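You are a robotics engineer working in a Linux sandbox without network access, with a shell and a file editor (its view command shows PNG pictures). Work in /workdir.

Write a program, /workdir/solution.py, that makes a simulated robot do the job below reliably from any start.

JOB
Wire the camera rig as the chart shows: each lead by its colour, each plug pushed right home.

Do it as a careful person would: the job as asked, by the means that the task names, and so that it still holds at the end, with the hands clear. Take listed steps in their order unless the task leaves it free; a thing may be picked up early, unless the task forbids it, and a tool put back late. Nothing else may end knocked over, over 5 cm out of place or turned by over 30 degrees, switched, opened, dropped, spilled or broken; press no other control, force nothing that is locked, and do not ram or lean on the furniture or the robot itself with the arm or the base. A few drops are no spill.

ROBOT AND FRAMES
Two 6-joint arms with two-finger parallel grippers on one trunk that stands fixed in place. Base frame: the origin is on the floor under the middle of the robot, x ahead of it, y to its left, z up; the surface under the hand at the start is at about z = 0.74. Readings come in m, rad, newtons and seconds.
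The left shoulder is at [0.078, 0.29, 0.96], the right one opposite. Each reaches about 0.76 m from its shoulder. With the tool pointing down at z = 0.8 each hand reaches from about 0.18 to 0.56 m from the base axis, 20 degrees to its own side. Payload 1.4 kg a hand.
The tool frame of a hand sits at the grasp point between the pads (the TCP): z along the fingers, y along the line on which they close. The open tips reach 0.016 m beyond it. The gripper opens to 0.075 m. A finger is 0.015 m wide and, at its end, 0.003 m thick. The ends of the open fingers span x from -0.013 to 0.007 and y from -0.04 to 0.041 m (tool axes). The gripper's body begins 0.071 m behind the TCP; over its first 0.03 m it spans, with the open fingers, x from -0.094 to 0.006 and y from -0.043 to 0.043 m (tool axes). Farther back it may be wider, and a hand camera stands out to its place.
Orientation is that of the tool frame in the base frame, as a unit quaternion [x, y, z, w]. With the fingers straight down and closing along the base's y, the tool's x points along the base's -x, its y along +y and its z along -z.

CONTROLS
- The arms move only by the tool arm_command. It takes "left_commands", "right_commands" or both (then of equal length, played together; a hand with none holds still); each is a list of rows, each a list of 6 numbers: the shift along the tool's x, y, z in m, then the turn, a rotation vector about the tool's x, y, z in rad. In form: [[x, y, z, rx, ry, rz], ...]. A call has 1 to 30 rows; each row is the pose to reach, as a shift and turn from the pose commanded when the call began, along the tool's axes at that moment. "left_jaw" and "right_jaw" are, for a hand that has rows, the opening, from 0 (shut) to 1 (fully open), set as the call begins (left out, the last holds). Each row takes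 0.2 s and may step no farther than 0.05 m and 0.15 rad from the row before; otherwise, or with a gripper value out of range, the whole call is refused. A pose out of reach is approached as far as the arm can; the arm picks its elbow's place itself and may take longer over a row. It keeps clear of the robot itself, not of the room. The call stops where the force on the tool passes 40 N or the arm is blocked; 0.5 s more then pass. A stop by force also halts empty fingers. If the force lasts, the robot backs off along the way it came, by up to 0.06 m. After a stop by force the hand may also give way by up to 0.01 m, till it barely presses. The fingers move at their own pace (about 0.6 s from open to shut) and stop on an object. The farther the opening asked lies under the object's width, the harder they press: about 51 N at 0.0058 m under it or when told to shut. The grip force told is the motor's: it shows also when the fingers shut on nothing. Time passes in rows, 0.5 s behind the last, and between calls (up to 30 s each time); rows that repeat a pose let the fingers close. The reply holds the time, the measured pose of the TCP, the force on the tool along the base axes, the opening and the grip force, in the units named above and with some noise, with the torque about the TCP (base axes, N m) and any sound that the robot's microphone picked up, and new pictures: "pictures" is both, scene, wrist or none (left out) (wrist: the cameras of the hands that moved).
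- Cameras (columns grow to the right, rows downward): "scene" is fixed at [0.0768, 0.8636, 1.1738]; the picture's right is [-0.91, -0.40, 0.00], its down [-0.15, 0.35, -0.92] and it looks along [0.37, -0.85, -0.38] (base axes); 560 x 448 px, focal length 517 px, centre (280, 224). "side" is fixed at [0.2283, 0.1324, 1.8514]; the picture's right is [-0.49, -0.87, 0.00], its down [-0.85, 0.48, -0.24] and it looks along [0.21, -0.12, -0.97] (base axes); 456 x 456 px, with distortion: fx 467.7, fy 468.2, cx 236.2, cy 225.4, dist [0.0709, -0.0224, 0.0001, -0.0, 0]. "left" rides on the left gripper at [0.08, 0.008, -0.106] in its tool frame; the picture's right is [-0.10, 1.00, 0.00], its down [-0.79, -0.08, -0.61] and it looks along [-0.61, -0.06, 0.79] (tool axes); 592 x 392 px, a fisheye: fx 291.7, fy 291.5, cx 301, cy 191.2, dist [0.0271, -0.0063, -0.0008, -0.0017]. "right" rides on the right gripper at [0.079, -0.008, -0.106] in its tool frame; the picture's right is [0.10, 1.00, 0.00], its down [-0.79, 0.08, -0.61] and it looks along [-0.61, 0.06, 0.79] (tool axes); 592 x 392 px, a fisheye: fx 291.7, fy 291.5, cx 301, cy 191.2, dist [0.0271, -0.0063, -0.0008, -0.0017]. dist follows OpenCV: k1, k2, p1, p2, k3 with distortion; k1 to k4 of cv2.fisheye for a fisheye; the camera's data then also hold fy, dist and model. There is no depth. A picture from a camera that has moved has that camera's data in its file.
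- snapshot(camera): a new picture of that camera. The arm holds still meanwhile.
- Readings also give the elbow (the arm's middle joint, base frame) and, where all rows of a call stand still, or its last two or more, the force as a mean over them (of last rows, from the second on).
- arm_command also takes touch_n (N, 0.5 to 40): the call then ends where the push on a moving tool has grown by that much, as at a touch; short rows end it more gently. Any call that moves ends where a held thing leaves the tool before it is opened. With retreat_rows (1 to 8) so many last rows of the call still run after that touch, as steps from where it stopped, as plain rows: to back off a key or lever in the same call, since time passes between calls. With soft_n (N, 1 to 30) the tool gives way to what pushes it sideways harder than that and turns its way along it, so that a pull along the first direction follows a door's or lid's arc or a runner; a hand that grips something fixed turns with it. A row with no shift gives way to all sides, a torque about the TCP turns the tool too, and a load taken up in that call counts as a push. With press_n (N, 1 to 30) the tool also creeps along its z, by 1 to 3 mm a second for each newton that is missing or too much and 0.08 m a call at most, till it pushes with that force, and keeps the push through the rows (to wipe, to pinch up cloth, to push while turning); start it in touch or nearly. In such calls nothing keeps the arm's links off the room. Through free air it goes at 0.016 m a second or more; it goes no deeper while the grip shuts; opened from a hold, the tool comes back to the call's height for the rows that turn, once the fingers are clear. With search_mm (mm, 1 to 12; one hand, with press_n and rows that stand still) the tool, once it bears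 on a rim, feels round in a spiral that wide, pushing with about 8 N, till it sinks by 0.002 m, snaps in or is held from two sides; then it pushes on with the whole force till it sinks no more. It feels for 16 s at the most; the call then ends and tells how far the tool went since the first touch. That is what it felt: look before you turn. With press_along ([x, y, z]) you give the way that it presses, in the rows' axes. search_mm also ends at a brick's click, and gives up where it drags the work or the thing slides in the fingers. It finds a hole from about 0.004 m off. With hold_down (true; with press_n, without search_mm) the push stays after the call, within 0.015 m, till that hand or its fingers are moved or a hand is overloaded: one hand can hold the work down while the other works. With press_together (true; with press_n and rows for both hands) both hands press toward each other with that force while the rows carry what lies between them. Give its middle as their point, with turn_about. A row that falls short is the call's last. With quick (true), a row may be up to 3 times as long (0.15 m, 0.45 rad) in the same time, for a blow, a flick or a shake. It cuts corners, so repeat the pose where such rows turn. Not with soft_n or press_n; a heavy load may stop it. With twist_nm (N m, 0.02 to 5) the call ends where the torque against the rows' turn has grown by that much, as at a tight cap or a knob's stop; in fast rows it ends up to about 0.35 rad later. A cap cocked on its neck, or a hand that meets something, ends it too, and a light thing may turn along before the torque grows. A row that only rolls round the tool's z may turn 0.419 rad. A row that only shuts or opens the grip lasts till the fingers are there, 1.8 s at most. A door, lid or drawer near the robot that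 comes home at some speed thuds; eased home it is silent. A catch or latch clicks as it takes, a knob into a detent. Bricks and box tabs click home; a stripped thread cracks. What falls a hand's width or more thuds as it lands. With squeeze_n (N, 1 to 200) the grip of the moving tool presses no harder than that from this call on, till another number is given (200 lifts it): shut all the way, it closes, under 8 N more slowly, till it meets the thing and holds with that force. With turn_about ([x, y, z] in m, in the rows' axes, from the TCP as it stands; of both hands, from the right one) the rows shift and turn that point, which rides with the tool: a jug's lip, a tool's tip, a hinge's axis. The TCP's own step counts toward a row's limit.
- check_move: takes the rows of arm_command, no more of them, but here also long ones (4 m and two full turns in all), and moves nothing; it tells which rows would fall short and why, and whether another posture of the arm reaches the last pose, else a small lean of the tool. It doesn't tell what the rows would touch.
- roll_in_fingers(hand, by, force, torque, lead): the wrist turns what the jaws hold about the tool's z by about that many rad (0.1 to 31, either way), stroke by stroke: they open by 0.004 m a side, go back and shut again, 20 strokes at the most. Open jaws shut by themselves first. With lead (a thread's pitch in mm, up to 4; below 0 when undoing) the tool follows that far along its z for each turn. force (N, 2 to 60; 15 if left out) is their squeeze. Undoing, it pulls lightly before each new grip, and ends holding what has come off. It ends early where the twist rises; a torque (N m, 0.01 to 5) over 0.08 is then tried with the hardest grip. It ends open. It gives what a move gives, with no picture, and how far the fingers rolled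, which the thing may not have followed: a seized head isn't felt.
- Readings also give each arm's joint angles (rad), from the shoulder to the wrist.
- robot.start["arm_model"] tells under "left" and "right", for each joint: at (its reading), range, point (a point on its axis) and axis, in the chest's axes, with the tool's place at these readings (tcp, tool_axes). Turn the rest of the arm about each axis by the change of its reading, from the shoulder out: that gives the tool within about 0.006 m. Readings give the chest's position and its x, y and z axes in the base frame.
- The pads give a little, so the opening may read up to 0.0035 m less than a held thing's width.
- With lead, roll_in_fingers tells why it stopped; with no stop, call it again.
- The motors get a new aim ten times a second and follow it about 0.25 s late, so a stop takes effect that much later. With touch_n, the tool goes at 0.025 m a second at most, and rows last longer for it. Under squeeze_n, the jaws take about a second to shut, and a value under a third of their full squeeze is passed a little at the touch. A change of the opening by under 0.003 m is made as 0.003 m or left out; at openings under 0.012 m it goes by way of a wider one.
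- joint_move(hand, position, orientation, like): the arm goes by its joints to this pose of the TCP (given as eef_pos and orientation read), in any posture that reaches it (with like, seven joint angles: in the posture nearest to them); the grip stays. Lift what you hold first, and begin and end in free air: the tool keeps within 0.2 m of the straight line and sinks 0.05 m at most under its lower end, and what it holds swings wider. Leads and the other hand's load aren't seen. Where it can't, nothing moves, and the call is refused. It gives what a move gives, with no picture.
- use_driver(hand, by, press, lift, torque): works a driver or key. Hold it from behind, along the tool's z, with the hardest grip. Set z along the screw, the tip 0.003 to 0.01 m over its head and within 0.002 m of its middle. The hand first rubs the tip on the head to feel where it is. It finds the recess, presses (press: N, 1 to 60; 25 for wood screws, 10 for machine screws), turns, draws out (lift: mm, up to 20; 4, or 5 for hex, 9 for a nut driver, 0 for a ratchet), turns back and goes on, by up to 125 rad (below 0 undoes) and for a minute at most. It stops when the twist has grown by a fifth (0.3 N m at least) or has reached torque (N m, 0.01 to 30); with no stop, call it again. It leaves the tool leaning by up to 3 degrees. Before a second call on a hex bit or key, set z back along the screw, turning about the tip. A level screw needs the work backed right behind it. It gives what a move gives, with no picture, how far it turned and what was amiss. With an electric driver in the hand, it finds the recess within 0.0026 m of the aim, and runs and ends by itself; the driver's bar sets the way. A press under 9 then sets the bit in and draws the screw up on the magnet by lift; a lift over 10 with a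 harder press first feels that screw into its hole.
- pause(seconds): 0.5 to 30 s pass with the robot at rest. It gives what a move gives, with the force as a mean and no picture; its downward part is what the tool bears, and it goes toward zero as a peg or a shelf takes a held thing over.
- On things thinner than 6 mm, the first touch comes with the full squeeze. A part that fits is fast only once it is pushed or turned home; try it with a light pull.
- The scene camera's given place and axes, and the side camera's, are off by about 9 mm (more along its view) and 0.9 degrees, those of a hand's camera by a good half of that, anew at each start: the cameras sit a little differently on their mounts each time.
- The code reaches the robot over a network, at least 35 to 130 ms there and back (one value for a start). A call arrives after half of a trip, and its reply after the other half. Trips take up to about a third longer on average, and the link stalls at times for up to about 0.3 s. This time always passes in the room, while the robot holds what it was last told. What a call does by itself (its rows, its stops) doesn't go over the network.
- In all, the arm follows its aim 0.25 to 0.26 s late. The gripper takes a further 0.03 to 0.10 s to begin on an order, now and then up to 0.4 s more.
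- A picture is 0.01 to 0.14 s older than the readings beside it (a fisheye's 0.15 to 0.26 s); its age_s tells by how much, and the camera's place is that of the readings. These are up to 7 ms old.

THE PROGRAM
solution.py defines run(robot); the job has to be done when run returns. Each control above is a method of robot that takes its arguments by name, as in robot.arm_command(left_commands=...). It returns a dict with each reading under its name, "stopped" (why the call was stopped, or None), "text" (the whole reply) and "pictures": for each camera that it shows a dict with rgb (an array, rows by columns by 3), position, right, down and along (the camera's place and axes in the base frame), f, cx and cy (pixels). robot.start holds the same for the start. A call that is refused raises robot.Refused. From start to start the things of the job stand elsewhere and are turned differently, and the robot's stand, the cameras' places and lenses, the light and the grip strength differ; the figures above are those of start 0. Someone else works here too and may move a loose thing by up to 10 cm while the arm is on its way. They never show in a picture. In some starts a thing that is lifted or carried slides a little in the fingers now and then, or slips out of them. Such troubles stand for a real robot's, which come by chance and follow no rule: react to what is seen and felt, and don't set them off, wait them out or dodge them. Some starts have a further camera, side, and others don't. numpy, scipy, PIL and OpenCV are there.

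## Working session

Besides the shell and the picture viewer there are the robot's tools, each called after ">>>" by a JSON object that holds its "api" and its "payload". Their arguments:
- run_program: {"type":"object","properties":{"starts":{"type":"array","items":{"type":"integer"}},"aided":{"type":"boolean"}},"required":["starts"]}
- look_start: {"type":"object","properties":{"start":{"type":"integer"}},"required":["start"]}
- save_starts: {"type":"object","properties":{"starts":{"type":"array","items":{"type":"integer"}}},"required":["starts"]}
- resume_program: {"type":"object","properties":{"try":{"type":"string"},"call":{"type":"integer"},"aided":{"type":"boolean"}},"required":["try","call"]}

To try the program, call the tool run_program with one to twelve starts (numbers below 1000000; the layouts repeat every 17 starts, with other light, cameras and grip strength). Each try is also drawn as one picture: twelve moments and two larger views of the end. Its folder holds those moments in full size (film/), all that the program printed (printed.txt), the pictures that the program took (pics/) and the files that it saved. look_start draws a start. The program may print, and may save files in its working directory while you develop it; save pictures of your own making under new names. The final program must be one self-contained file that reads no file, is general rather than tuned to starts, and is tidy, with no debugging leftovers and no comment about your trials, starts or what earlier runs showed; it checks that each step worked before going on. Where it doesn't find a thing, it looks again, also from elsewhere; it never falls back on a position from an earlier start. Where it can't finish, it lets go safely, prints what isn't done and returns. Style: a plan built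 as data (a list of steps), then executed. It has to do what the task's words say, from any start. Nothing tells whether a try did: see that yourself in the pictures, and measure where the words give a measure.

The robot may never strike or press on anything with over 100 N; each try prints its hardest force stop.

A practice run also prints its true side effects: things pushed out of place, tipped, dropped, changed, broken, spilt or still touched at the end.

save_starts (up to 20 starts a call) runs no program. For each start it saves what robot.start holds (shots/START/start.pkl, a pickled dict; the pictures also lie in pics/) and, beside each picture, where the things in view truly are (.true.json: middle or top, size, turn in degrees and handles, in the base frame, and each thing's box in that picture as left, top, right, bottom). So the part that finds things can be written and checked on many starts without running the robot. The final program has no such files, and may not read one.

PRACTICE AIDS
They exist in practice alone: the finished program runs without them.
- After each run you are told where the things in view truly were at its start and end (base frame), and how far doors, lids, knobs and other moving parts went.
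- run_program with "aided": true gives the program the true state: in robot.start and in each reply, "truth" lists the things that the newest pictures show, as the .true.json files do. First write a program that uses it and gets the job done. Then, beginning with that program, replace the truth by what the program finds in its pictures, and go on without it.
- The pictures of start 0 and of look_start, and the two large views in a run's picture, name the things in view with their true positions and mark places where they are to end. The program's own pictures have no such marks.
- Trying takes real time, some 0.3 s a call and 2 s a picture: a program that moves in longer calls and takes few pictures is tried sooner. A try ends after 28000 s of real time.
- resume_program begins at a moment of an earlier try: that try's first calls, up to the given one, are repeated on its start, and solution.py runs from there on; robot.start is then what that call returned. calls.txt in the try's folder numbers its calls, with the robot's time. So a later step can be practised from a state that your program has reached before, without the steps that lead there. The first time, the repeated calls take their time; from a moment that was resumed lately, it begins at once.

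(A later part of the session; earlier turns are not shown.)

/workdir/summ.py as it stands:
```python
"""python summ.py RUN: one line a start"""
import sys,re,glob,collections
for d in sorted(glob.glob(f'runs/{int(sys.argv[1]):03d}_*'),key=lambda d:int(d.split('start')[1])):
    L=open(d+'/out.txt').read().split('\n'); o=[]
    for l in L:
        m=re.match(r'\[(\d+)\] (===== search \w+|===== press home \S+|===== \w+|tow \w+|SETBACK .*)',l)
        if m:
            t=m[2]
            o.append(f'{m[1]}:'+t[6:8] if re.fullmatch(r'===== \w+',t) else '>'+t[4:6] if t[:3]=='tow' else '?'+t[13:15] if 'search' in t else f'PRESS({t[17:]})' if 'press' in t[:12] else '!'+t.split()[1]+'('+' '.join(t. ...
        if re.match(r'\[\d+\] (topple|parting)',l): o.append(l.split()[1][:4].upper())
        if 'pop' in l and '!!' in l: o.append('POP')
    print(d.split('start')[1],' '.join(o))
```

>>> {"api": "run_program", "payload": {"starts": [145,120,1050,1054,1006,1016,1044,1070,1093,1069,1026,1040], "aided": true}}

```text
start 145: the program ran to its end; ended at 621 s after 266 calls; force stops 1, the hardest at 40 N; side effects: none; picture: runs/039_start145/film.png
truly, at the start (base frame, m): white lead middle [0.37, 0.228, 0.744]; white plug middle [0.472, 0.293, 0.747], turned -71.0 degrees; white plug middle [0.489, 0.246, 0.747], turned -70.0 degrees; red lead middle [0.387, 0.188, 0.743]; red plug middle [0.509, 0.192, 0.746], turned -103.0 degrees; red plug middle [0.493, 0.142, 0.746], turned -97.0 degrees; green lead middle [0.332, 0.078, 0.743]; green plug middle [0.449, 0.053, 0.746], turned -114.0 degrees; green plug middle [0.429, 0.008, 0.746], turned -114.0 degrees; yellow lead middle [0.285, -0.032, 0.743]; yellow plug middle [0.404, -0.053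, 0.746], turned -112.0 degrees; yellow plug middle [0.386, -0.099, 0.746], turned -112.0 degrees; purple lead middle [0.371, -0.128, 0.743]; purple plug middle [0.491, -0.143, 0.746], turned -110.0 degrees; purple plug middle [0.474, -0.19, 0.746], turned -110.0 degrees; black lead middle [0.371, -0.327, 0.743]
truly, at the end (base frame, m): white lead middle [0.419, 0.206, 0.764]; white plug middle [0.525, 0.284, 0.782], turned -90.0 degrees; white plug middle [0.525, 0.194, 0.782], turned -90.0 degrees; red lead middle [0.413, 0.098, 0.763]; red plug middle [0.523, 0.145, 0.781], turned -90.0 degrees; red plug middle [0.523, 0.021, 0.781], turned -91.0 degrees; green lead middle [0.416, 0.005, 0.762]; green plug middle [0.523, 0.095, 0.781], turned -89.0 degrees; green plug middle [0.523, -0.084, 0.781], turned -90.0 degrees; yellow lead middle [0.416, -0.111, 0.762]; yellow plug middle [0.525, -0.021, 0.781], turned -90.0 degrees; yellow plug middle [0.525, -0.198, 0.781], turned -90.0 degrees; purple lead middle [0.411, -0.187, 0.761]; purple plug middle [0.525, -0.126, 0.781], turned -90.0 degrees; purple plug middle [0.525, -0.243, 0.781], turned -90.0 degrees; black lead middle [0.409, -0.329, 0.76]
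266 calls 0 setbacks; All plugs are in.

start 120: the program ran to its end; ended at 871 s after 349 calls; force stops 1, the hardest at 40 N; side effects: none; picture: runs/039_start120/film.png
truly, at the start (base frame, m): white lead middle [0.356, 0.372, 0.743]; white plug middle [0.468, 0.418, 0.747], turned -79.0 degrees; white plug middle [0.477, 0.369, 0.747], turned -79.0 degrees; red lead middle [0.296, 0.201, 0.743]; red plug middle [0.409, 0.24, 0.746], turned -83.0 degrees; red plug middle [0.415, 0.19, 0.746], turned -83.0 degrees; green lead middle [0.4, 0.06, 0.743]; green plug middle [0.485, 0.144, 0.746], turned -58.0 degrees; green plug middle [0.512, 0.101, 0.746], turned -58.0 degrees; yellow lead middle [0.381, 0.009, 0.746]; yellow plug middle [0.501, 0.019, 0.746], turned -98.0 degrees; yellow plug middle [0.494, -0.031, 0.746], turned -98.0 degrees; purple lead middle [0.248, -0.063, 0.743]; purple plug middle [0.354, -0.005, 0.746], turned -73.0 degrees; purple plug middle [0.369, -0.052, 0.746], turned -73.0 degrees; black lead middle [0.398, -0.204, 0.743]
truly, at the end (base frame, m): white lead middle [0.41, 0.34, 0.763]; white plug middle [0.525, 0.385, 0.782], turned -90.0 degrees; white plug middle [0.525, 0.295, 0.782], turned -90.0 degrees; red lead middle [0.411, 0.183, 0.762]; red plug middle [0.523, 0.245, 0.781], turned -91.0 degrees; red plug middle [0.523, 0.121, 0.781], turned -90.0 degrees; green lead middle [0.416, 0.104, 0.762]; green plug middle [0.523, 0.195, 0.78], turned -90.0 degrees; green plug middle [0.523, 0.016, 0.78], turned -90.0 degrees; yellow lead middle [0.416, -0.017, 0.765]; yellow plug middle [0.525, 0.079, 0.781], turned -90.0 degrees; yellow plug middle [0.525, -0.098, 0.781], turned -90.0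 degrees; purple lead middle [0.419, -0.093, 0.764]; purple plug middle [0.525, -0.026, 0.781], turned -90.0 degrees; purple plug middle [0.525, -0.143, 0.781], turned -90.0 degrees; black lead middle [0.409, -0.226, 0.761]
349 calls 0 setbacks; All plugs are in.

start 1050: the program ran to its end; ended at 590 s after 240 calls; force stops 0; side effects: none; picture: runs/039_start1050/film.png
truly, at the start (base frame, m): white lead middle [0.38, 0.423, 0.743]; white plug middle [0.501, 0.428, 0.747], turned -99.0 degrees; white plug middle [0.493, 0.379, 0.747], turned -99.0 degrees; red lead middle [0.324, 0.153, 0.743]; red plug middle [0.4, 0.245, 0.746], turned -52.0 degrees; red plug middle [0.431, 0.206, 0.746], turned -51.0 degrees; green lead middle [0.309, 0.151, 0.745]; green plug middle [0.429, 0.151, 0.746], turned -101.0 degrees; green plug middle [0.416, 0.104, 0.746], turned -101.0 degrees; yellow lead middle [0.358, 0.046, 0.743]; yellow plug middle [0.478, 0.058, 0.746], turned -96.0 degrees; yellow plug middle [0.473, 0.008, 0.746], turned -96.0 degrees; purple lead middle [0.301, -0.109, 0.743]; purple plug middle [0.408, -0.051, 0.746], turned -73.0 degrees; purple plug middle [0.422, -0.099, 0.746], turned -73.0 degrees; black lead middle [0.376, -0.296, 0.743]
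truly, at the end (base frame, m): white lead middle [0.41, 0.338, 0.761]; white plug middle [0.525, 0.385, 0.781], turned -90.0 degrees; white plug middle [0.525, 0.295, 0.78], turned -90.0 degrees; red lead middle [0.411, 0.182, 0.762]; red plug middle [0.523, 0.245, 0.781], turned -90.0 degrees; red plug middle [0.523, 0.121, 0.781], turned -90.0 degrees; green lead middle [0.416, 0.105, 0.761]; green plug middle [0.523, 0.195, 0.781], turned -90.0 degrees; green plug middle [0.523, 0.016, 0.78], turned -90.0 degrees; yellow lead middle [0.416, -0.01, 0.761]; yellow plug middle [0.525, 0.079, 0.781], turned -90.0 degrees; yellow plug middle [0.525, -0.098, 0.781], turned -91.0 degrees; purple lead middle [0.411, -0.086, 0.761]; purple plug middle [0.525, -0.026, 0.781], turned -90.0 degrees; purple plug middle [0.525, -0.143, 0.781], turned -90.0 degrees; black lead middle [0.409, -0.228, 0.76]
240 calls 0 setbacks; All plugs are in.

start 1054: the program ran to its end; ended at 685 s after 278 calls; force stops 0; side effects: none; picture: runs/039_start1054/film.png
truly, at the start (base frame, m): white lead middle [0.351, 0.457, 0.743]; white plug middle [0.471, 0.445, 0.747], turned -108.0 degrees; white plug middle [0.456, 0.397, 0.747], turned -108.0 degrees; red lead middle [0.331, 0.251, 0.743]; red plug middle [0.441, 0.293, 0.746], turned -80.0 degrees; red plug middle [0.45, 0.244, 0.746], turned -80.0 degrees; green lead middle [0.268, 0.178, 0.743]; green plug middle [0.388, 0.183, 0.746], turned -98.0 degrees; green plug middle [0.379, 0.135, 0.746], turned -101.0 degrees; yellow lead middle [0.364, 0.003, 0.744]; yellow plug middle [0.484, 0.027, 0.746], turned -90.0 degrees; yellow plug middle [0.481, -0.022, 0.746], turned -91.0 degrees;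 purple lead middle [0.342, -0.048, 0.744]; purple plug middle [0.461, -0.072, 0.746], turned -108.0 degrees; purple plug middle [0.441, -0.117, 0.746], turned -114.0 degrees; black lead middle [0.289, -0.21, 0.743]
truly, at the end (base frame, m): white lead middle [0.41, 0.339, 0.761]; white plug middle [0.525, 0.385, 0.781], turned -90.0 degrees; white plug middle [0.525, 0.295, 0.781], turned -90.0 degrees; red lead middle [0.411, 0.183, 0.763]; red plug middle [0.523, 0.245, 0.782], turned -90.0 degrees; red plug middle [0.523, 0.121, 0.781], turned -90.0 degrees; green lead middle [0.416, 0.105, 0.762]; green plug middle [0.523, 0.195, 0.781], turned -90.0 degrees; green plug middle [0.523, 0.016, 0.781], turned -90.0 degrees; yellow lead middle [0.416, -0.011, 0.761]; yellow plug middle [0.525, 0.079, 0.781], turned -89.0 degrees; yellow plug middle [0.525, -0.098, 0.781], turned -90.0 degrees; purple lead middle [0.411, -0.083, 0.762]; purple plug middle [0.525, -0.026, 0.781], turned -90.0 degrees; purple plug middle [0.525, -0.143, 0.781], turned -90.0 degrees; black lead middle [0.409, -0.227, 0.761]
278 calls 0 setbacks; All plugs are in.

start 1006: the program ran to its end; ended at 725 s after 307 calls; force stops 1, the hardest at 40 N; side effects: none; picture: runs/039_start1006/film.png
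truly, at the start (base frame, m): white lead middle [0.296, 0.477, 0.743]; white plug middle [0.416, 0.478, 0.747], turned -102.0 degrees; white plug middle [0.406, 0.429, 0.747], turned -102.0 degrees; red lead middle [0.3, 0.362, 0.743]; red plug middle [0.422, 0.348, 0.746], turned -105.0 degrees; red plug middle [0.398, 0.301, 0.746], turned -105.0 degrees; green lead middle [0.322, 0.276, 0.743]; green plug middle [0.435, 0.237, 0.746], turned -113.0 degrees; green plug middle [0.409, 0.197, 0.746], turned -124.0 degrees; yellow lead middle [0.332, 0.142, 0.743]; yellow plug middle [0.453, 0.139, 0.746], turned -103.0 degrees; yellow plug middle [0.441, 0.091, 0.746], turned -103.0 degrees; purple lead middle [0.295, -0.014, 0.743]; purple plug middle [0.416, -0.023, 0.746], turned -106.0 degrees; purple plug middle [0.402, -0.071, 0.746], turned -106.0 degrees; black lead middle [0.391, -0.118, 0.743]
truly, at the end (base frame, m): white lead middle [0.41, 0.439, 0.761]; white plug middle [0.525, 0.485, 0.781], turned -90.0 degrees; white plug middle [0.525, 0.395, 0.78], turned -90.0 degrees; red lead middle [0.411, 0.281, 0.762]; red plug middle [0.523, 0.345, 0.781], turned -90.0 degrees; red plug middle [0.523, 0.221, 0.781], turned -90.0 degrees; green lead middle [0.416, 0.205, 0.762]; green plug middle [0.523, 0.295, 0.781], turned -90.0 degrees; green plug middle [0.523, 0.116, 0.781], turned -90.0 degrees; yellow lead middle [0.416, 0.09, 0.762]; yellow plug middle [0.525, 0.179, 0.781], turned -90.0 degrees; yellow plug middle [0.525, 0.002, 0.781], turned -90.0 degrees; purple lead middle [0.411, 0.016, 0.761]; purple plug middle [0.525, 0.074, 0.781], turned -90.0 degrees; purple plug middle [0.525, -0.043, 0.781], turned -90.0 degrees; black lead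 middle [0.409, -0.129, 0.761]
307 calls 0 setbacks; All plugs are in.

start 1016: the program ran to its end; ended at 591 s after 237 calls; force stops 0; side effects: none; picture: runs/039_start1016/film.png
truly, at the start (base frame, m): white lead middle [0.38, 0.423, 0.743]; white plug middle [0.501, 0.428, 0.747], turned -99.0 degrees; white plug middle [0.493, 0.379, 0.747], turned -99.0 degrees; red lead middle [0.324, 0.153, 0.743]; red plug middle [0.4, 0.245, 0.746], turned -52.0 degrees; red plug middle [0.431, 0.206, 0.746], turned -51.0 degrees; green lead middle [0.309, 0.151, 0.745]; green plug middle [0.429, 0.151, 0.746], turned -101.0 degrees; green plug middle [0.416, 0.104, 0.746], turned -101.0 degrees; yellow lead middle [0.358, 0.046, 0.743]; yellow plug middle [0.478, 0.058, 0.746], turned -96.0 degrees; yellow plug middle [0.473, 0.008, 0.746], turned -96.0 degrees; purple lead middle [0.301, -0.109, 0.743]; purple plug middle [0.408, -0.051, 0.746], turned -73.0 degrees; purple plug middle [0.422, -0.099, 0.746], turned -73.0 degrees; black lead middle [0.376, -0.296, 0.743]
truly, at the end (base frame, m): white lead middle [0.41, 0.339, 0.762]; white plug middle [0.525, 0.385, 0.782], turned -90.0 degrees; white plug middle [0.525, 0.295, 0.781], turned -90.0 degrees; red lead middle [0.411, 0.182, 0.762]; red plug middle [0.523, 0.245, 0.781], turned -90.0 degrees; red plug middle [0.523, 0.121, 0.781], turned -90.0 degrees; green lead middle [0.416, 0.105, 0.762]; green plug middle [0.523, 0.195, 0.781], turned -90.0 degrees; green plug middle [0.523, 0.016, 0.781], turned -90.0 degrees; yellow lead middle [0.416, -0.01, 0.762]; yellow plug middle [0.525, 0.079, 0.781], turned -90.0 degrees; yellow plug middle [0.525, -0.098,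 0.781], turned -90.0 degrees; purple lead middle [0.411, -0.086, 0.761]; purple plug middle [0.525, -0.026, 0.781], turned -90.0 degrees; purple plug middle [0.525, -0.143, 0.781], turned -90.0 degrees; black lead middle [0.409, -0.228, 0.761]
237 calls 0 setbacks; All plugs are in.

start 1044: the program ran to its end; ended at 630 s after 257 calls; force stops 0; side effects: none; picture: runs/039_start1044/film.png
truly, at the start (base frame, m): white lead middle [0.373, 0.436, 0.743]; white plug middle [0.492, 0.458, 0.747], turned -91.0 degrees; white plug middle [0.49, 0.408, 0.747], turned -91.0 degrees; red lead middle [0.328, 0.264, 0.743]; red plug middle [0.447, 0.263, 0.746], turned -103.0 degrees; red plug middle [0.435, 0.214, 0.746], turned -103.0 degrees; green lead middle [0.306, 0.144, 0.743]; green plug middle [0.425, 0.147, 0.746], turned -101.0 degrees; green plug middle [0.416, 0.098, 0.746], turned -101.0 degrees; yellow lead middle [0.267, -0.03, 0.743]; yellow plug middle [0.366, 0.039, 0.746], turned -67.0 degrees; yellow plug middle [0.386, -0.007, 0.746], turned -67.0 degrees; purple lead middle [0.293, -0.13, 0.743]; purple plug middle [0.4, -0.074, 0.746], turned -74.0 degrees; purple plug middle [0.414, -0.123, 0.746], turned -74.0 degrees; black lead middle [0.345, -0.228, 0.743]
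truly, at the end (base frame, m): white lead middle [0.41, 0.339, 0.762]; white plug middle [0.525, 0.385, 0.781], turned -90.0 degrees; white plug middle [0.525, 0.295, 0.782], turned -90.0 degrees; red lead middle [0.411, 0.183, 0.764]; red plug middle [0.523, 0.245, 0.782], turned -90.0 degrees; red plug middle [0.523, 0.121, 0.781], turned -90.0 degrees; green lead middle [0.416, 0.105, 0.762]; green plug middle [0.523, 0.195, 0.781], turned -90.0 degrees; green plug middle [0.523, 0.016, 0.78], turned -90.0 degrees; yellow lead middle [0.416, -0.01, 0.762]; yellow plug middle [0.525, 0.079, 0.781], turned -90.0 degrees; yellow plug middle [0.525, -0.098, 0.781], turned -90.0 degrees; purple lead middle [0.411, -0.085, 0.761]; purple plug middle [0.525, -0.026, 0.781], turned -90.0 degrees; purple plug middle [0.525, -0.143, 0.781], turned -90.0 degrees; black lead middle [0.409, -0.228, 0.762]
257 calls 0 setbacks; All plugs are in.

start 1070: the program ran to its end; ended at 709 s after 289 calls; force stops 0; side effects: none; picture: runs/039_start1070/film.png
truly, at the start (base frame, m): white lead middle [0.331, 0.316, 0.743]; white plug middle [0.433, 0.381, 0.747], turned -69.0 degrees; white plug middle [0.45, 0.334, 0.747], turned -69.0 degrees; red lead middle [0.377, 0.245, 0.743]; red plug middle [0.494, 0.267, 0.746], turned -92.0 degrees; red plug middle [0.492, 0.217, 0.746], turned -92.0 degrees; green lead middle [0.352, 0.07, 0.745]; green plug middle [0.438, 0.155, 0.746], turned -58.0 degrees; green plug middle [0.461, 0.112, 0.746], turned -58.0 degrees; yellow lead middle [0.391, 0.048, 0.744]; yellow plug middle [0.508, 0.02, 0.746], turned -116.0 degrees; yellow plug middle [0.488, -0.025, 0.746], turned -115.0 degrees; purple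 lead middle [0.321, -0.034, 0.744]; purple plug middle [0.431, -0.083, 0.746], turned -123.0 degrees; purple plug middle [0.406, -0.121, 0.746], turned -125.0 degrees; black lead middle [0.325, -0.143, 0.743]
truly, at the end (base frame, m): white lead middle [0.41, 0.339, 0.761]; white plug middle [0.525, 0.385, 0.781], turned -90.0 degrees; white plug middle [0.525, 0.295, 0.781], turned -90.0 degrees; red lead middle [0.411, 0.182, 0.761]; red plug middle [0.523, 0.245, 0.78], turned -90.0 degrees; red plug middle [0.523, 0.121, 0.781], turned -90.0 degrees; green lead middle [0.416, 0.105, 0.76]; green plug middle [0.523, 0.195, 0.781], turned -90.0 degrees; green plug middle [0.523, 0.016, 0.78], turned -90.0 degrees; yellow lead middle [0.416, -0.009, 0.763]; yellow plug middle [0.525, 0.079, 0.781], turned -90.0 degrees; yellow plug middle [0.525, -0.098, 0.781], turned -90.0 degrees; purple lead middle [0.411, -0.085, 0.762]; purple plug middle [0.525, -0.026, 0.781], turned -90.0 degrees; purple plug middle [0.525, -0.143, 0.781], turned -90.0 degrees; black lead middle [0.409, -0.229, 0.76]
289 calls 0 setbacks; All plugs are in.

start 1093: the program ran to its end; ended at 812 s after 328 calls; force stops 0; side effects: none; picture: runs/039_start1093/film.png
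truly, at the start (base frame, m): white lead middle [0.332, 0.391, 0.743]; white plug middle [0.446, 0.351, 0.747], turned -121.0 degrees; white plug middle [0.42, 0.308, 0.747], turned -121.0 degrees; red lead middle [0.382, 0.144, 0.745]; red plug middle [0.459, 0.236, 0.746], turned -53.0 degrees; red plug middle [0.487, 0.195, 0.746], turned -52.0 degrees; green lead middle [0.358, 0.105, 0.743]; green plug middle [0.48, 0.1, 0.746], turned -101.0 degrees; green plug middle [0.465, 0.068, 0.746], turned -94.0 degrees; yellow lead middle [0.305, -0.049, 0.743]; yellow plug middle [0.411, 0.011, 0.746], turned -72.0 degrees; yellow plug middle [0.426, -0.037, 0.746], turned -72.0 degrees; purple lead middle [0.394, -0.079, 0.743]; purple plug middle [0.511, -0.037, 0.746], turned -95.0 degrees; purple plug middle [0.507, -0.087, 0.746], turned -95.0 degrees; black lead middle [0.313, -0.25, 0.743]
truly, at the end (base frame, m): white lead middle [0.41, 0.339, 0.762]; white plug middle [0.525, 0.385, 0.781], turned -90.0 degrees; white plug middle [0.525, 0.295, 0.782], turned -90.0 degrees; red lead middle [0.411, 0.182, 0.762]; red plug middle [0.523, 0.245, 0.781], turned -90.0 degrees; red plug middle [0.523, 0.121, 0.781], turned -90.0 degrees; green lead middle [0.416, 0.104, 0.761]; green plug middle [0.523, 0.195, 0.781], turned -90.0 degrees; green plug middle [0.523, 0.016, 0.78], turned -90.0 degrees; yellow lead middle [0.416, -0.011, 0.762]; yellow plug middle [0.525, 0.078, 0.781], turned -89.0 degrees; yellow plug middle [0.525, -0.098, 0.781], turned -90.0 degrees; purple lead middle [0.413, -0.101, 0.761]; purple plug middle [0.525, -0.026, 0.781], turned -90.0 degrees; purple plug middle [0.525, -0.143, 0.781], turned -90.0 degrees; black lead middle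 [0.409, -0.228, 0.761]
328 calls 0 setbacks; All plugs are in.

start 1069: the program ran to its end; ended at 707 s after 290 calls; force stops 0; side effects: none; picture: runs/039_start1069/film.png
truly, at the start (base frame, m): white lead middle [0.344, 0.366, 0.743]; white plug middle [0.461, 0.397, 0.747], turned -87.0 degrees; white plug middle [0.463, 0.347, 0.747], turned -87.0 degrees; red lead middle [0.331, 0.252, 0.743]; red plug middle [0.449, 0.264, 0.746], turned -96.0 degrees; red plug middle [0.443, 0.215, 0.746], turned -96.0 degrees; green lead middle [0.307, 0.123, 0.743]; green plug middle [0.429, 0.135, 0.746], turned -93.0 degrees; green plug middle [0.416, 0.089, 0.746], turned -96.0 degrees; yellow lead middle [0.319, 0.056, 0.744]; yellow plug middle [0.432, 0.021, 0.746], turned -118.0 degrees; yellow plug middle [0.413, -0.025, 0.746], turned -121.0 degrees; purple lead middle [0.387, -0.077, 0.743]; purple plug middle [0.508, -0.069, 0.746], turned -98.0 degrees; purple plug middle [0.501, -0.118, 0.746], turned -98.0 degrees; black lead middle [0.279, -0.179, 0.743]
truly, at the end (base frame, m): white lead middle [0.41, 0.338, 0.761]; white plug middle [0.525, 0.385, 0.781], turned -90.0 degrees; white plug middle [0.525, 0.295, 0.781], turned -90.0 degrees; red lead middle [0.411, 0.182, 0.762]; red plug middle [0.523, 0.245, 0.781], turned -90.0 degrees; red plug middle [0.523, 0.121, 0.781], turned -90.0 degrees; green lead middle [0.416, 0.104, 0.762]; green plug middle [0.523, 0.195, 0.781], turned -90.0 degrees; green plug middle [0.523, 0.016, 0.78], turned -90.0 degrees; yellow lead middle [0.416, -0.01, 0.761]; yellow plug middle [0.525, 0.079, 0.781], turned -90.0 degrees; yellow plug middle [0.525, -0.098, 0.781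], turned -90.0 degrees; purple lead middle [0.411, -0.085, 0.761]; purple plug middle [0.525, -0.026, 0.781], turned -90.0 degrees; purple plug middle [0.525, -0.143, 0.781], turned -90.0 degrees; black lead middle [0.409, -0.228, 0.76]
290 calls 1 setbacks; All plugs are in.

start 1026: the program ran to its end; ended at 1432 s after 483 calls; force stops 0; side effects: none; picture: runs/039_start1026/film.png
truly, at the start (base frame, m): white lead middle [0.382, 0.366, 0.743]; white plug middle [0.503, 0.366, 0.747], turned -102.0 degrees; white plug middle [0.492, 0.317, 0.747], turned -102.0 degrees; red lead middle [0.363, 0.26, 0.743]; red plug middle [0.482, 0.25, 0.746], turned -107.0 degrees; red plug middle [0.467, 0.202, 0.746], turned -107.0 degrees; green lead middle [0.337, 0.05, 0.743]; green plug middle [0.431, 0.123, 0.746], turned -66.0 degrees; green plug middle [0.452, 0.078, 0.746], turned -65.0 degrees; yellow lead middle [0.279, 0.023, 0.746]; yellow plug middle [0.397, 0.013, 0.747], turned -106.0 degrees; yellow plug middle [0.385, -0.042, 0.746], turned -114.0 degrees; purple lead middle [0.382, -0.143, 0.747]; purple plug middle [0.472, -0.075, 0.747], turned 133.0 degrees; purple plug middle [0.497, -0.112, 0.746], turned 102.0 degrees; black lead middle [0.392, -0.214, 0.744]
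truly, at the end (base frame, m): white lead middle [0.41, 0.338, 0.761]; white plug middle [0.525, 0.385, 0.781], turned -90.0 degrees; white plug middle [0.525, 0.295, 0.781], turned -90.0 degrees; red lead middle [0.411, 0.182, 0.762]; red plug middle [0.523, 0.245, 0.781], turned -90.0 degrees; red plug middle [0.523, 0.121, 0.781], turned -90.0 degrees; green lead middle [0.472, 0.09, 0.768]; green plug middle [0.523, 0.195, 0.781], turned -89.0 degrees; green plug middle [0.49, 0.167, 0.746], turned 14.0 degrees; yellow lead middle [0.436, 0.019, 0.773]; yellow plug middle [0.525, 0.079, 0.781], turned -90.0 degrees; yellow plug middle [0.525, -0.098, 0.781], turned -92.0 degrees; purple lead middle [0.424, -0.101, 0.766]; purple plug middle [0.525, -0.027, 0.781], turned 91.0 degrees; purple plug middle [0.525, -0.143, 0.781], turned 90.0 degrees; black lead middle [0.42, -0.19, 0.761]
483 calls 22 setbacks; Not plugged in: CAMERA B/DATA

start 1040: the program ran to its end; ended at 803 s after 360 calls; force stops 0; side effects: none; picture: runs/039_start1040/film.png
truly, at the start (base frame, m): white lead middle [0.296, 0.477, 0.743]; white plug middle [0.416, 0.478, 0.747], turned -102.0 degrees; white plug middle [0.406, 0.429, 0.747], turned -102.0 degrees; red lead middle [0.3, 0.362, 0.743]; red plug middle [0.422, 0.348, 0.746], turned -105.0 degrees; red plug middle [0.398, 0.301, 0.746], turned -105.0 degrees; green lead middle [0.322, 0.276, 0.743]; green plug middle [0.435, 0.237, 0.746], turned -113.0 degrees; green plug middle [0.409, 0.197, 0.746], turned -124.0 degrees; yellow lead middle [0.332, 0.142, 0.743]; yellow plug middle [0.453, 0.139, 0.746], turned -103.0 degrees; yellow plug middle [0.441, 0.091, 0.746], turned -103.0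 degrees; purple lead middle [0.295, -0.014, 0.743]; purple plug middle [0.416, -0.023, 0.746], turned -106.0 degrees; purple plug middle [0.402, -0.071, 0.746], turned -106.0 degrees; black lead middle [0.391, -0.118, 0.743]
truly, at the end (base frame, m): white lead middle [0.41, 0.439, 0.762]; white plug middle [0.525, 0.485, 0.782], turned -90.0 degrees; white plug middle [0.525, 0.395, 0.781], turned -90.0 degrees; red lead middle [0.411, 0.282, 0.762]; red plug middle [0.523, 0.345, 0.781], turned -90.0 degrees; red plug middle [0.523, 0.221, 0.782], turned -90.0 degrees; green lead middle [0.416, 0.205, 0.762]; green plug middle [0.523, 0.295, 0.781], turned -90.0 degrees; green plug middle [0.523, 0.116, 0.781], turned -90.0 degrees; yellow lead middle [0.416, 0.09, 0.762]; yellow plug middle [0.525, 0.179, 0.781], turned -89.0 degrees; yellow plug middle [0.525, 0.002, 0.781], turned -90.0 degrees; purple lead middle [0.411, 0.016, 0.761]; purple plug middle [0.526, 0.074, 0.781], turned -90.0 degrees; purple plug middle [0.525, -0.043, 0.781], turned -90.0 degrees; black lead middle [0.409, -0.128, 0.761]
360 calls 1 setbacks; All plugs are in.
```

```bash
cd /workdir; python summ.py 39 | cut -c1-900; grep -h -B2 -A2 "!!.*40" runs/039_start{145,120,1006}/out.txt | cut -c1-230
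```

```text
120 20:or 34:or >or 45:or 59:bl 73:bl >bl 84:bl 99:pu >ye 111:pu >ye 124:pu 139:pu >ye 150:pu 167:ye >gr 178:ye >gr 189:ye >ye 200:ye 221:ye 236:gr >re 247:gr 261:gr 275:re >re 286:re 300:re 314:wh 329:wh
145 19:or 34:or 48:bl 62:bl 79:pu 102:pu 118:ye 134:ye 150:gr 166:gr 181:re 195:re >wh 206:re >re 217:re 231:wh 246:wh
1006 20:or >or 31:or 46:or 63:bl >bl 74:bl 88:bl 102:pu >ye 114:pu 130:pu >ye 143:pu PART 159:ye >gr 170:ye 188:ye 210:gr 224:gr 239:re 254:re 268:wh 284:wh
1016 20:or 34:or 51:bl 65:bl 79:pu 98:pu 114:ye 131:ye 146:gr 160:gr 174:re 188:re 202:wh 217:wh
1026 20:or 34:or 48:bl >bl 59:bl 76:bl 90:pu >ye 101:pu 115:pu 133:ye >gr 144:ye >gr 155:ye 175:ye >gr 188:ye >ye 199:ye >gr 210:ye >ye 221:ye 236:gr >re 247:gr >re 258:gr 272:gr >gr !pick(the plug) 279:gr >gr !pick(plug alone) 287:gr >re 298:gr >gr !pick(plug alone) 306:gr !approach(the plug) 311:gr !approach(the plug) 316:gr !approach(the plug) 321:gr !approach(the plug) 326:re !approach(the plug) 331:re !approach(the plug) 336:re !approach(the plug) 341:re !approach(the plug) 346:re !approach(the plug) 351:re 368:re !approach(the plug) 373:re !approach(the plug) 378:re !approach(the plug) 383:re !approach(the plug) 388:re !approach(the plug) 393:re 407:wh 422:wh 437:gr !approach(the plug) 442:gr !approach(the plug) 447:gr !approach(the plug) 452:gr !approach(the plug) 457:gr !approach(the plug) PRESS(RECORDER/CAM)
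1040 20:or >or 31:or 45:or 59:bl >bl 70:bl 84:bl !pick(the plug) 94:bl >bl 105:bl 119:pu >ye 131:pu 147:pu PART 162:ye 180:ye 195:gr 209:gr 224:re 238:re 252:wh 267:wh PRESS(SUPPLY/TRIGGER) PRESS(SUPPLY/LAMP) PRESS(LAMP/POWER) PRESS(TRIGGER/POWER) PRESS(TRIGGER/SYNC) PRESS(CAMERA)
1044 20:or 34:or 48:bl 62:bl 76:pu 92:pu 108:ye 124:ye >ye 135:ye 153:gr >re 165:gr 179:gr 193:re 207:re 222:wh 237:wh
1050 20:or 40:or 54:bl 68:bl 82:pu 98:pu 113:ye 129:ye 144:gr 158:gr 175:re 189:re 203:wh 218:wh
1054 20:or 37:or 52:bl 66:bl 80:pu >ye 93:pu >ye 104:pu 119:pu >ye 132:pu 148:ye 168:ye 182:gr 196:gr 210:re 224:re 241:wh 256:wh
1069 20:or 34:or !insert(the fingers) 48:or 62:bl 79:bl 93:pu >ye 106:pu >ye 117:pu 132:pu 148:ye 164:ye 178:gr >re 189:gr 203:gr 217:re 234:re 254:wh 270:wh
1070 20:or 37:or 54:bl 68:bl 85:pu >ye 98:pu >ye 109:pu 124:pu 140:ye >gr 152:ye 173:ye 187:gr >re 198:gr 212:gr 226:re 240:re 254:wh 269:wh
1093 20:or 34:or 48:bl 62:bl 76:pu >ye 89:pu >ye 100:pu >pu 111:pu 126:pu 144:ye >gr 155:ye >gr 166:ye >gr 177:ye 201:ye 215:gr >re 226:gr >re 237:gr 251:gr 265:re 279:re 293:wh 308:wh
[110]   !! arm_command ['heard: snap']
[110] push 30 27 [ 0.8 -0.8 -0.7 -0.1 -0.1 -0.2] nose [11.4  0.0  3.6] [ 0.3 -4.1  0.1] [-0.5  0.9 -3.4] [([0.525, -0.126, 0.781], -90.0, 90), ([0.525, -0.243, 0.781], -90.0, 90)] ['snap'] 
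[111]   !! arm_command ['stopped in row 5 (right hand): the force on the tool passed its limit at 40 N (the reading']
[111] push 33 26 [ 0.2  1.2 -0.1 -0.5 -0.3  0.1] nose [11.5 -0.1  3.5] [-0.1 -2.9  0.2] [ 1.1  1.4 -6.2] [([0.525, -0.126, 0.782], -90.0, 88), ([0.525, -0.243, 0.781], -90.0, 90)] [] row 5
[116] seat CAMERA B/SYNC 30 [ 0.2 -0.1 -0.1 -0.0  1.2  0.2] 0.8 1.0 [ 0.2 -0.2]
--
[212]   !! arm_command ['heard: snap']
[212] push 30 28 [ 0.7 -0.3  0.4  0.0 -0.1 -0.1] nose [11.0 -0.7  3.2] [ 1.1 -4.3 -0.6] [ 0.3  0.4 -1.8] [([0.525, -0.098, 0.781], -90.0, 90)] ['snap'] 
[213]   !! arm_command ['stopped in row 5 (right hand): the force on the tool passed its limit at 40 N (the reading']
[213] push 33 29 [ 0.0  0.9 -0.5 -0.2 -0.2  0.0] nose [11.0 -0.7  3.1] [ 0.8 -2.6 -0.6] [-0.7  0.9 -4.4] [([0.525, -0.098, 0.782], -90.0, 88)] [] row 5
[218] seat TRIGGER/SYNC A 25 [ 0.8 -0.1 -0.4  0.0  0.0 -0.4] 1.0 1.0 [0.8 0.5]
--
[202]   !! arm_command ['heard: snap']
[202] push 30 32 [ 1.0  0.8 -1.0  0.1 -0.2  0.2] nose [11.1  0.1  4.0] [-0.2 -3.6  0.6] [ 1.0  0.2 -5.2] [([0.525, 0.178, 0.782], -89.0, 88), ([0.525, 0.002, 0.781], -90.0, 90)] ['snap'] 
[203]   !! arm_command ['stopped in row 5 (left hand): the force on the tool passed its limit at 40 N (the readings']
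[203] push 33 28 [ 0.2 -1.1  0.3  0.0 -0.2 -0.0] nose [11.0  0.3  3.6] [-0.3 -2.5  0.4] [-1.5 -0.3 -4.0] [([0.525, 0.179, 0.782], -89.0, 88), ([0.525, 0.002, 0.781], -90.0, 90)] [] row 5
[208] seat CAMERA A/SYNC 24 [ 1.1 -0.1 -0.3 -0.0 -1.2  0.4] 0.97 1.0 [1.1 0.8]
```

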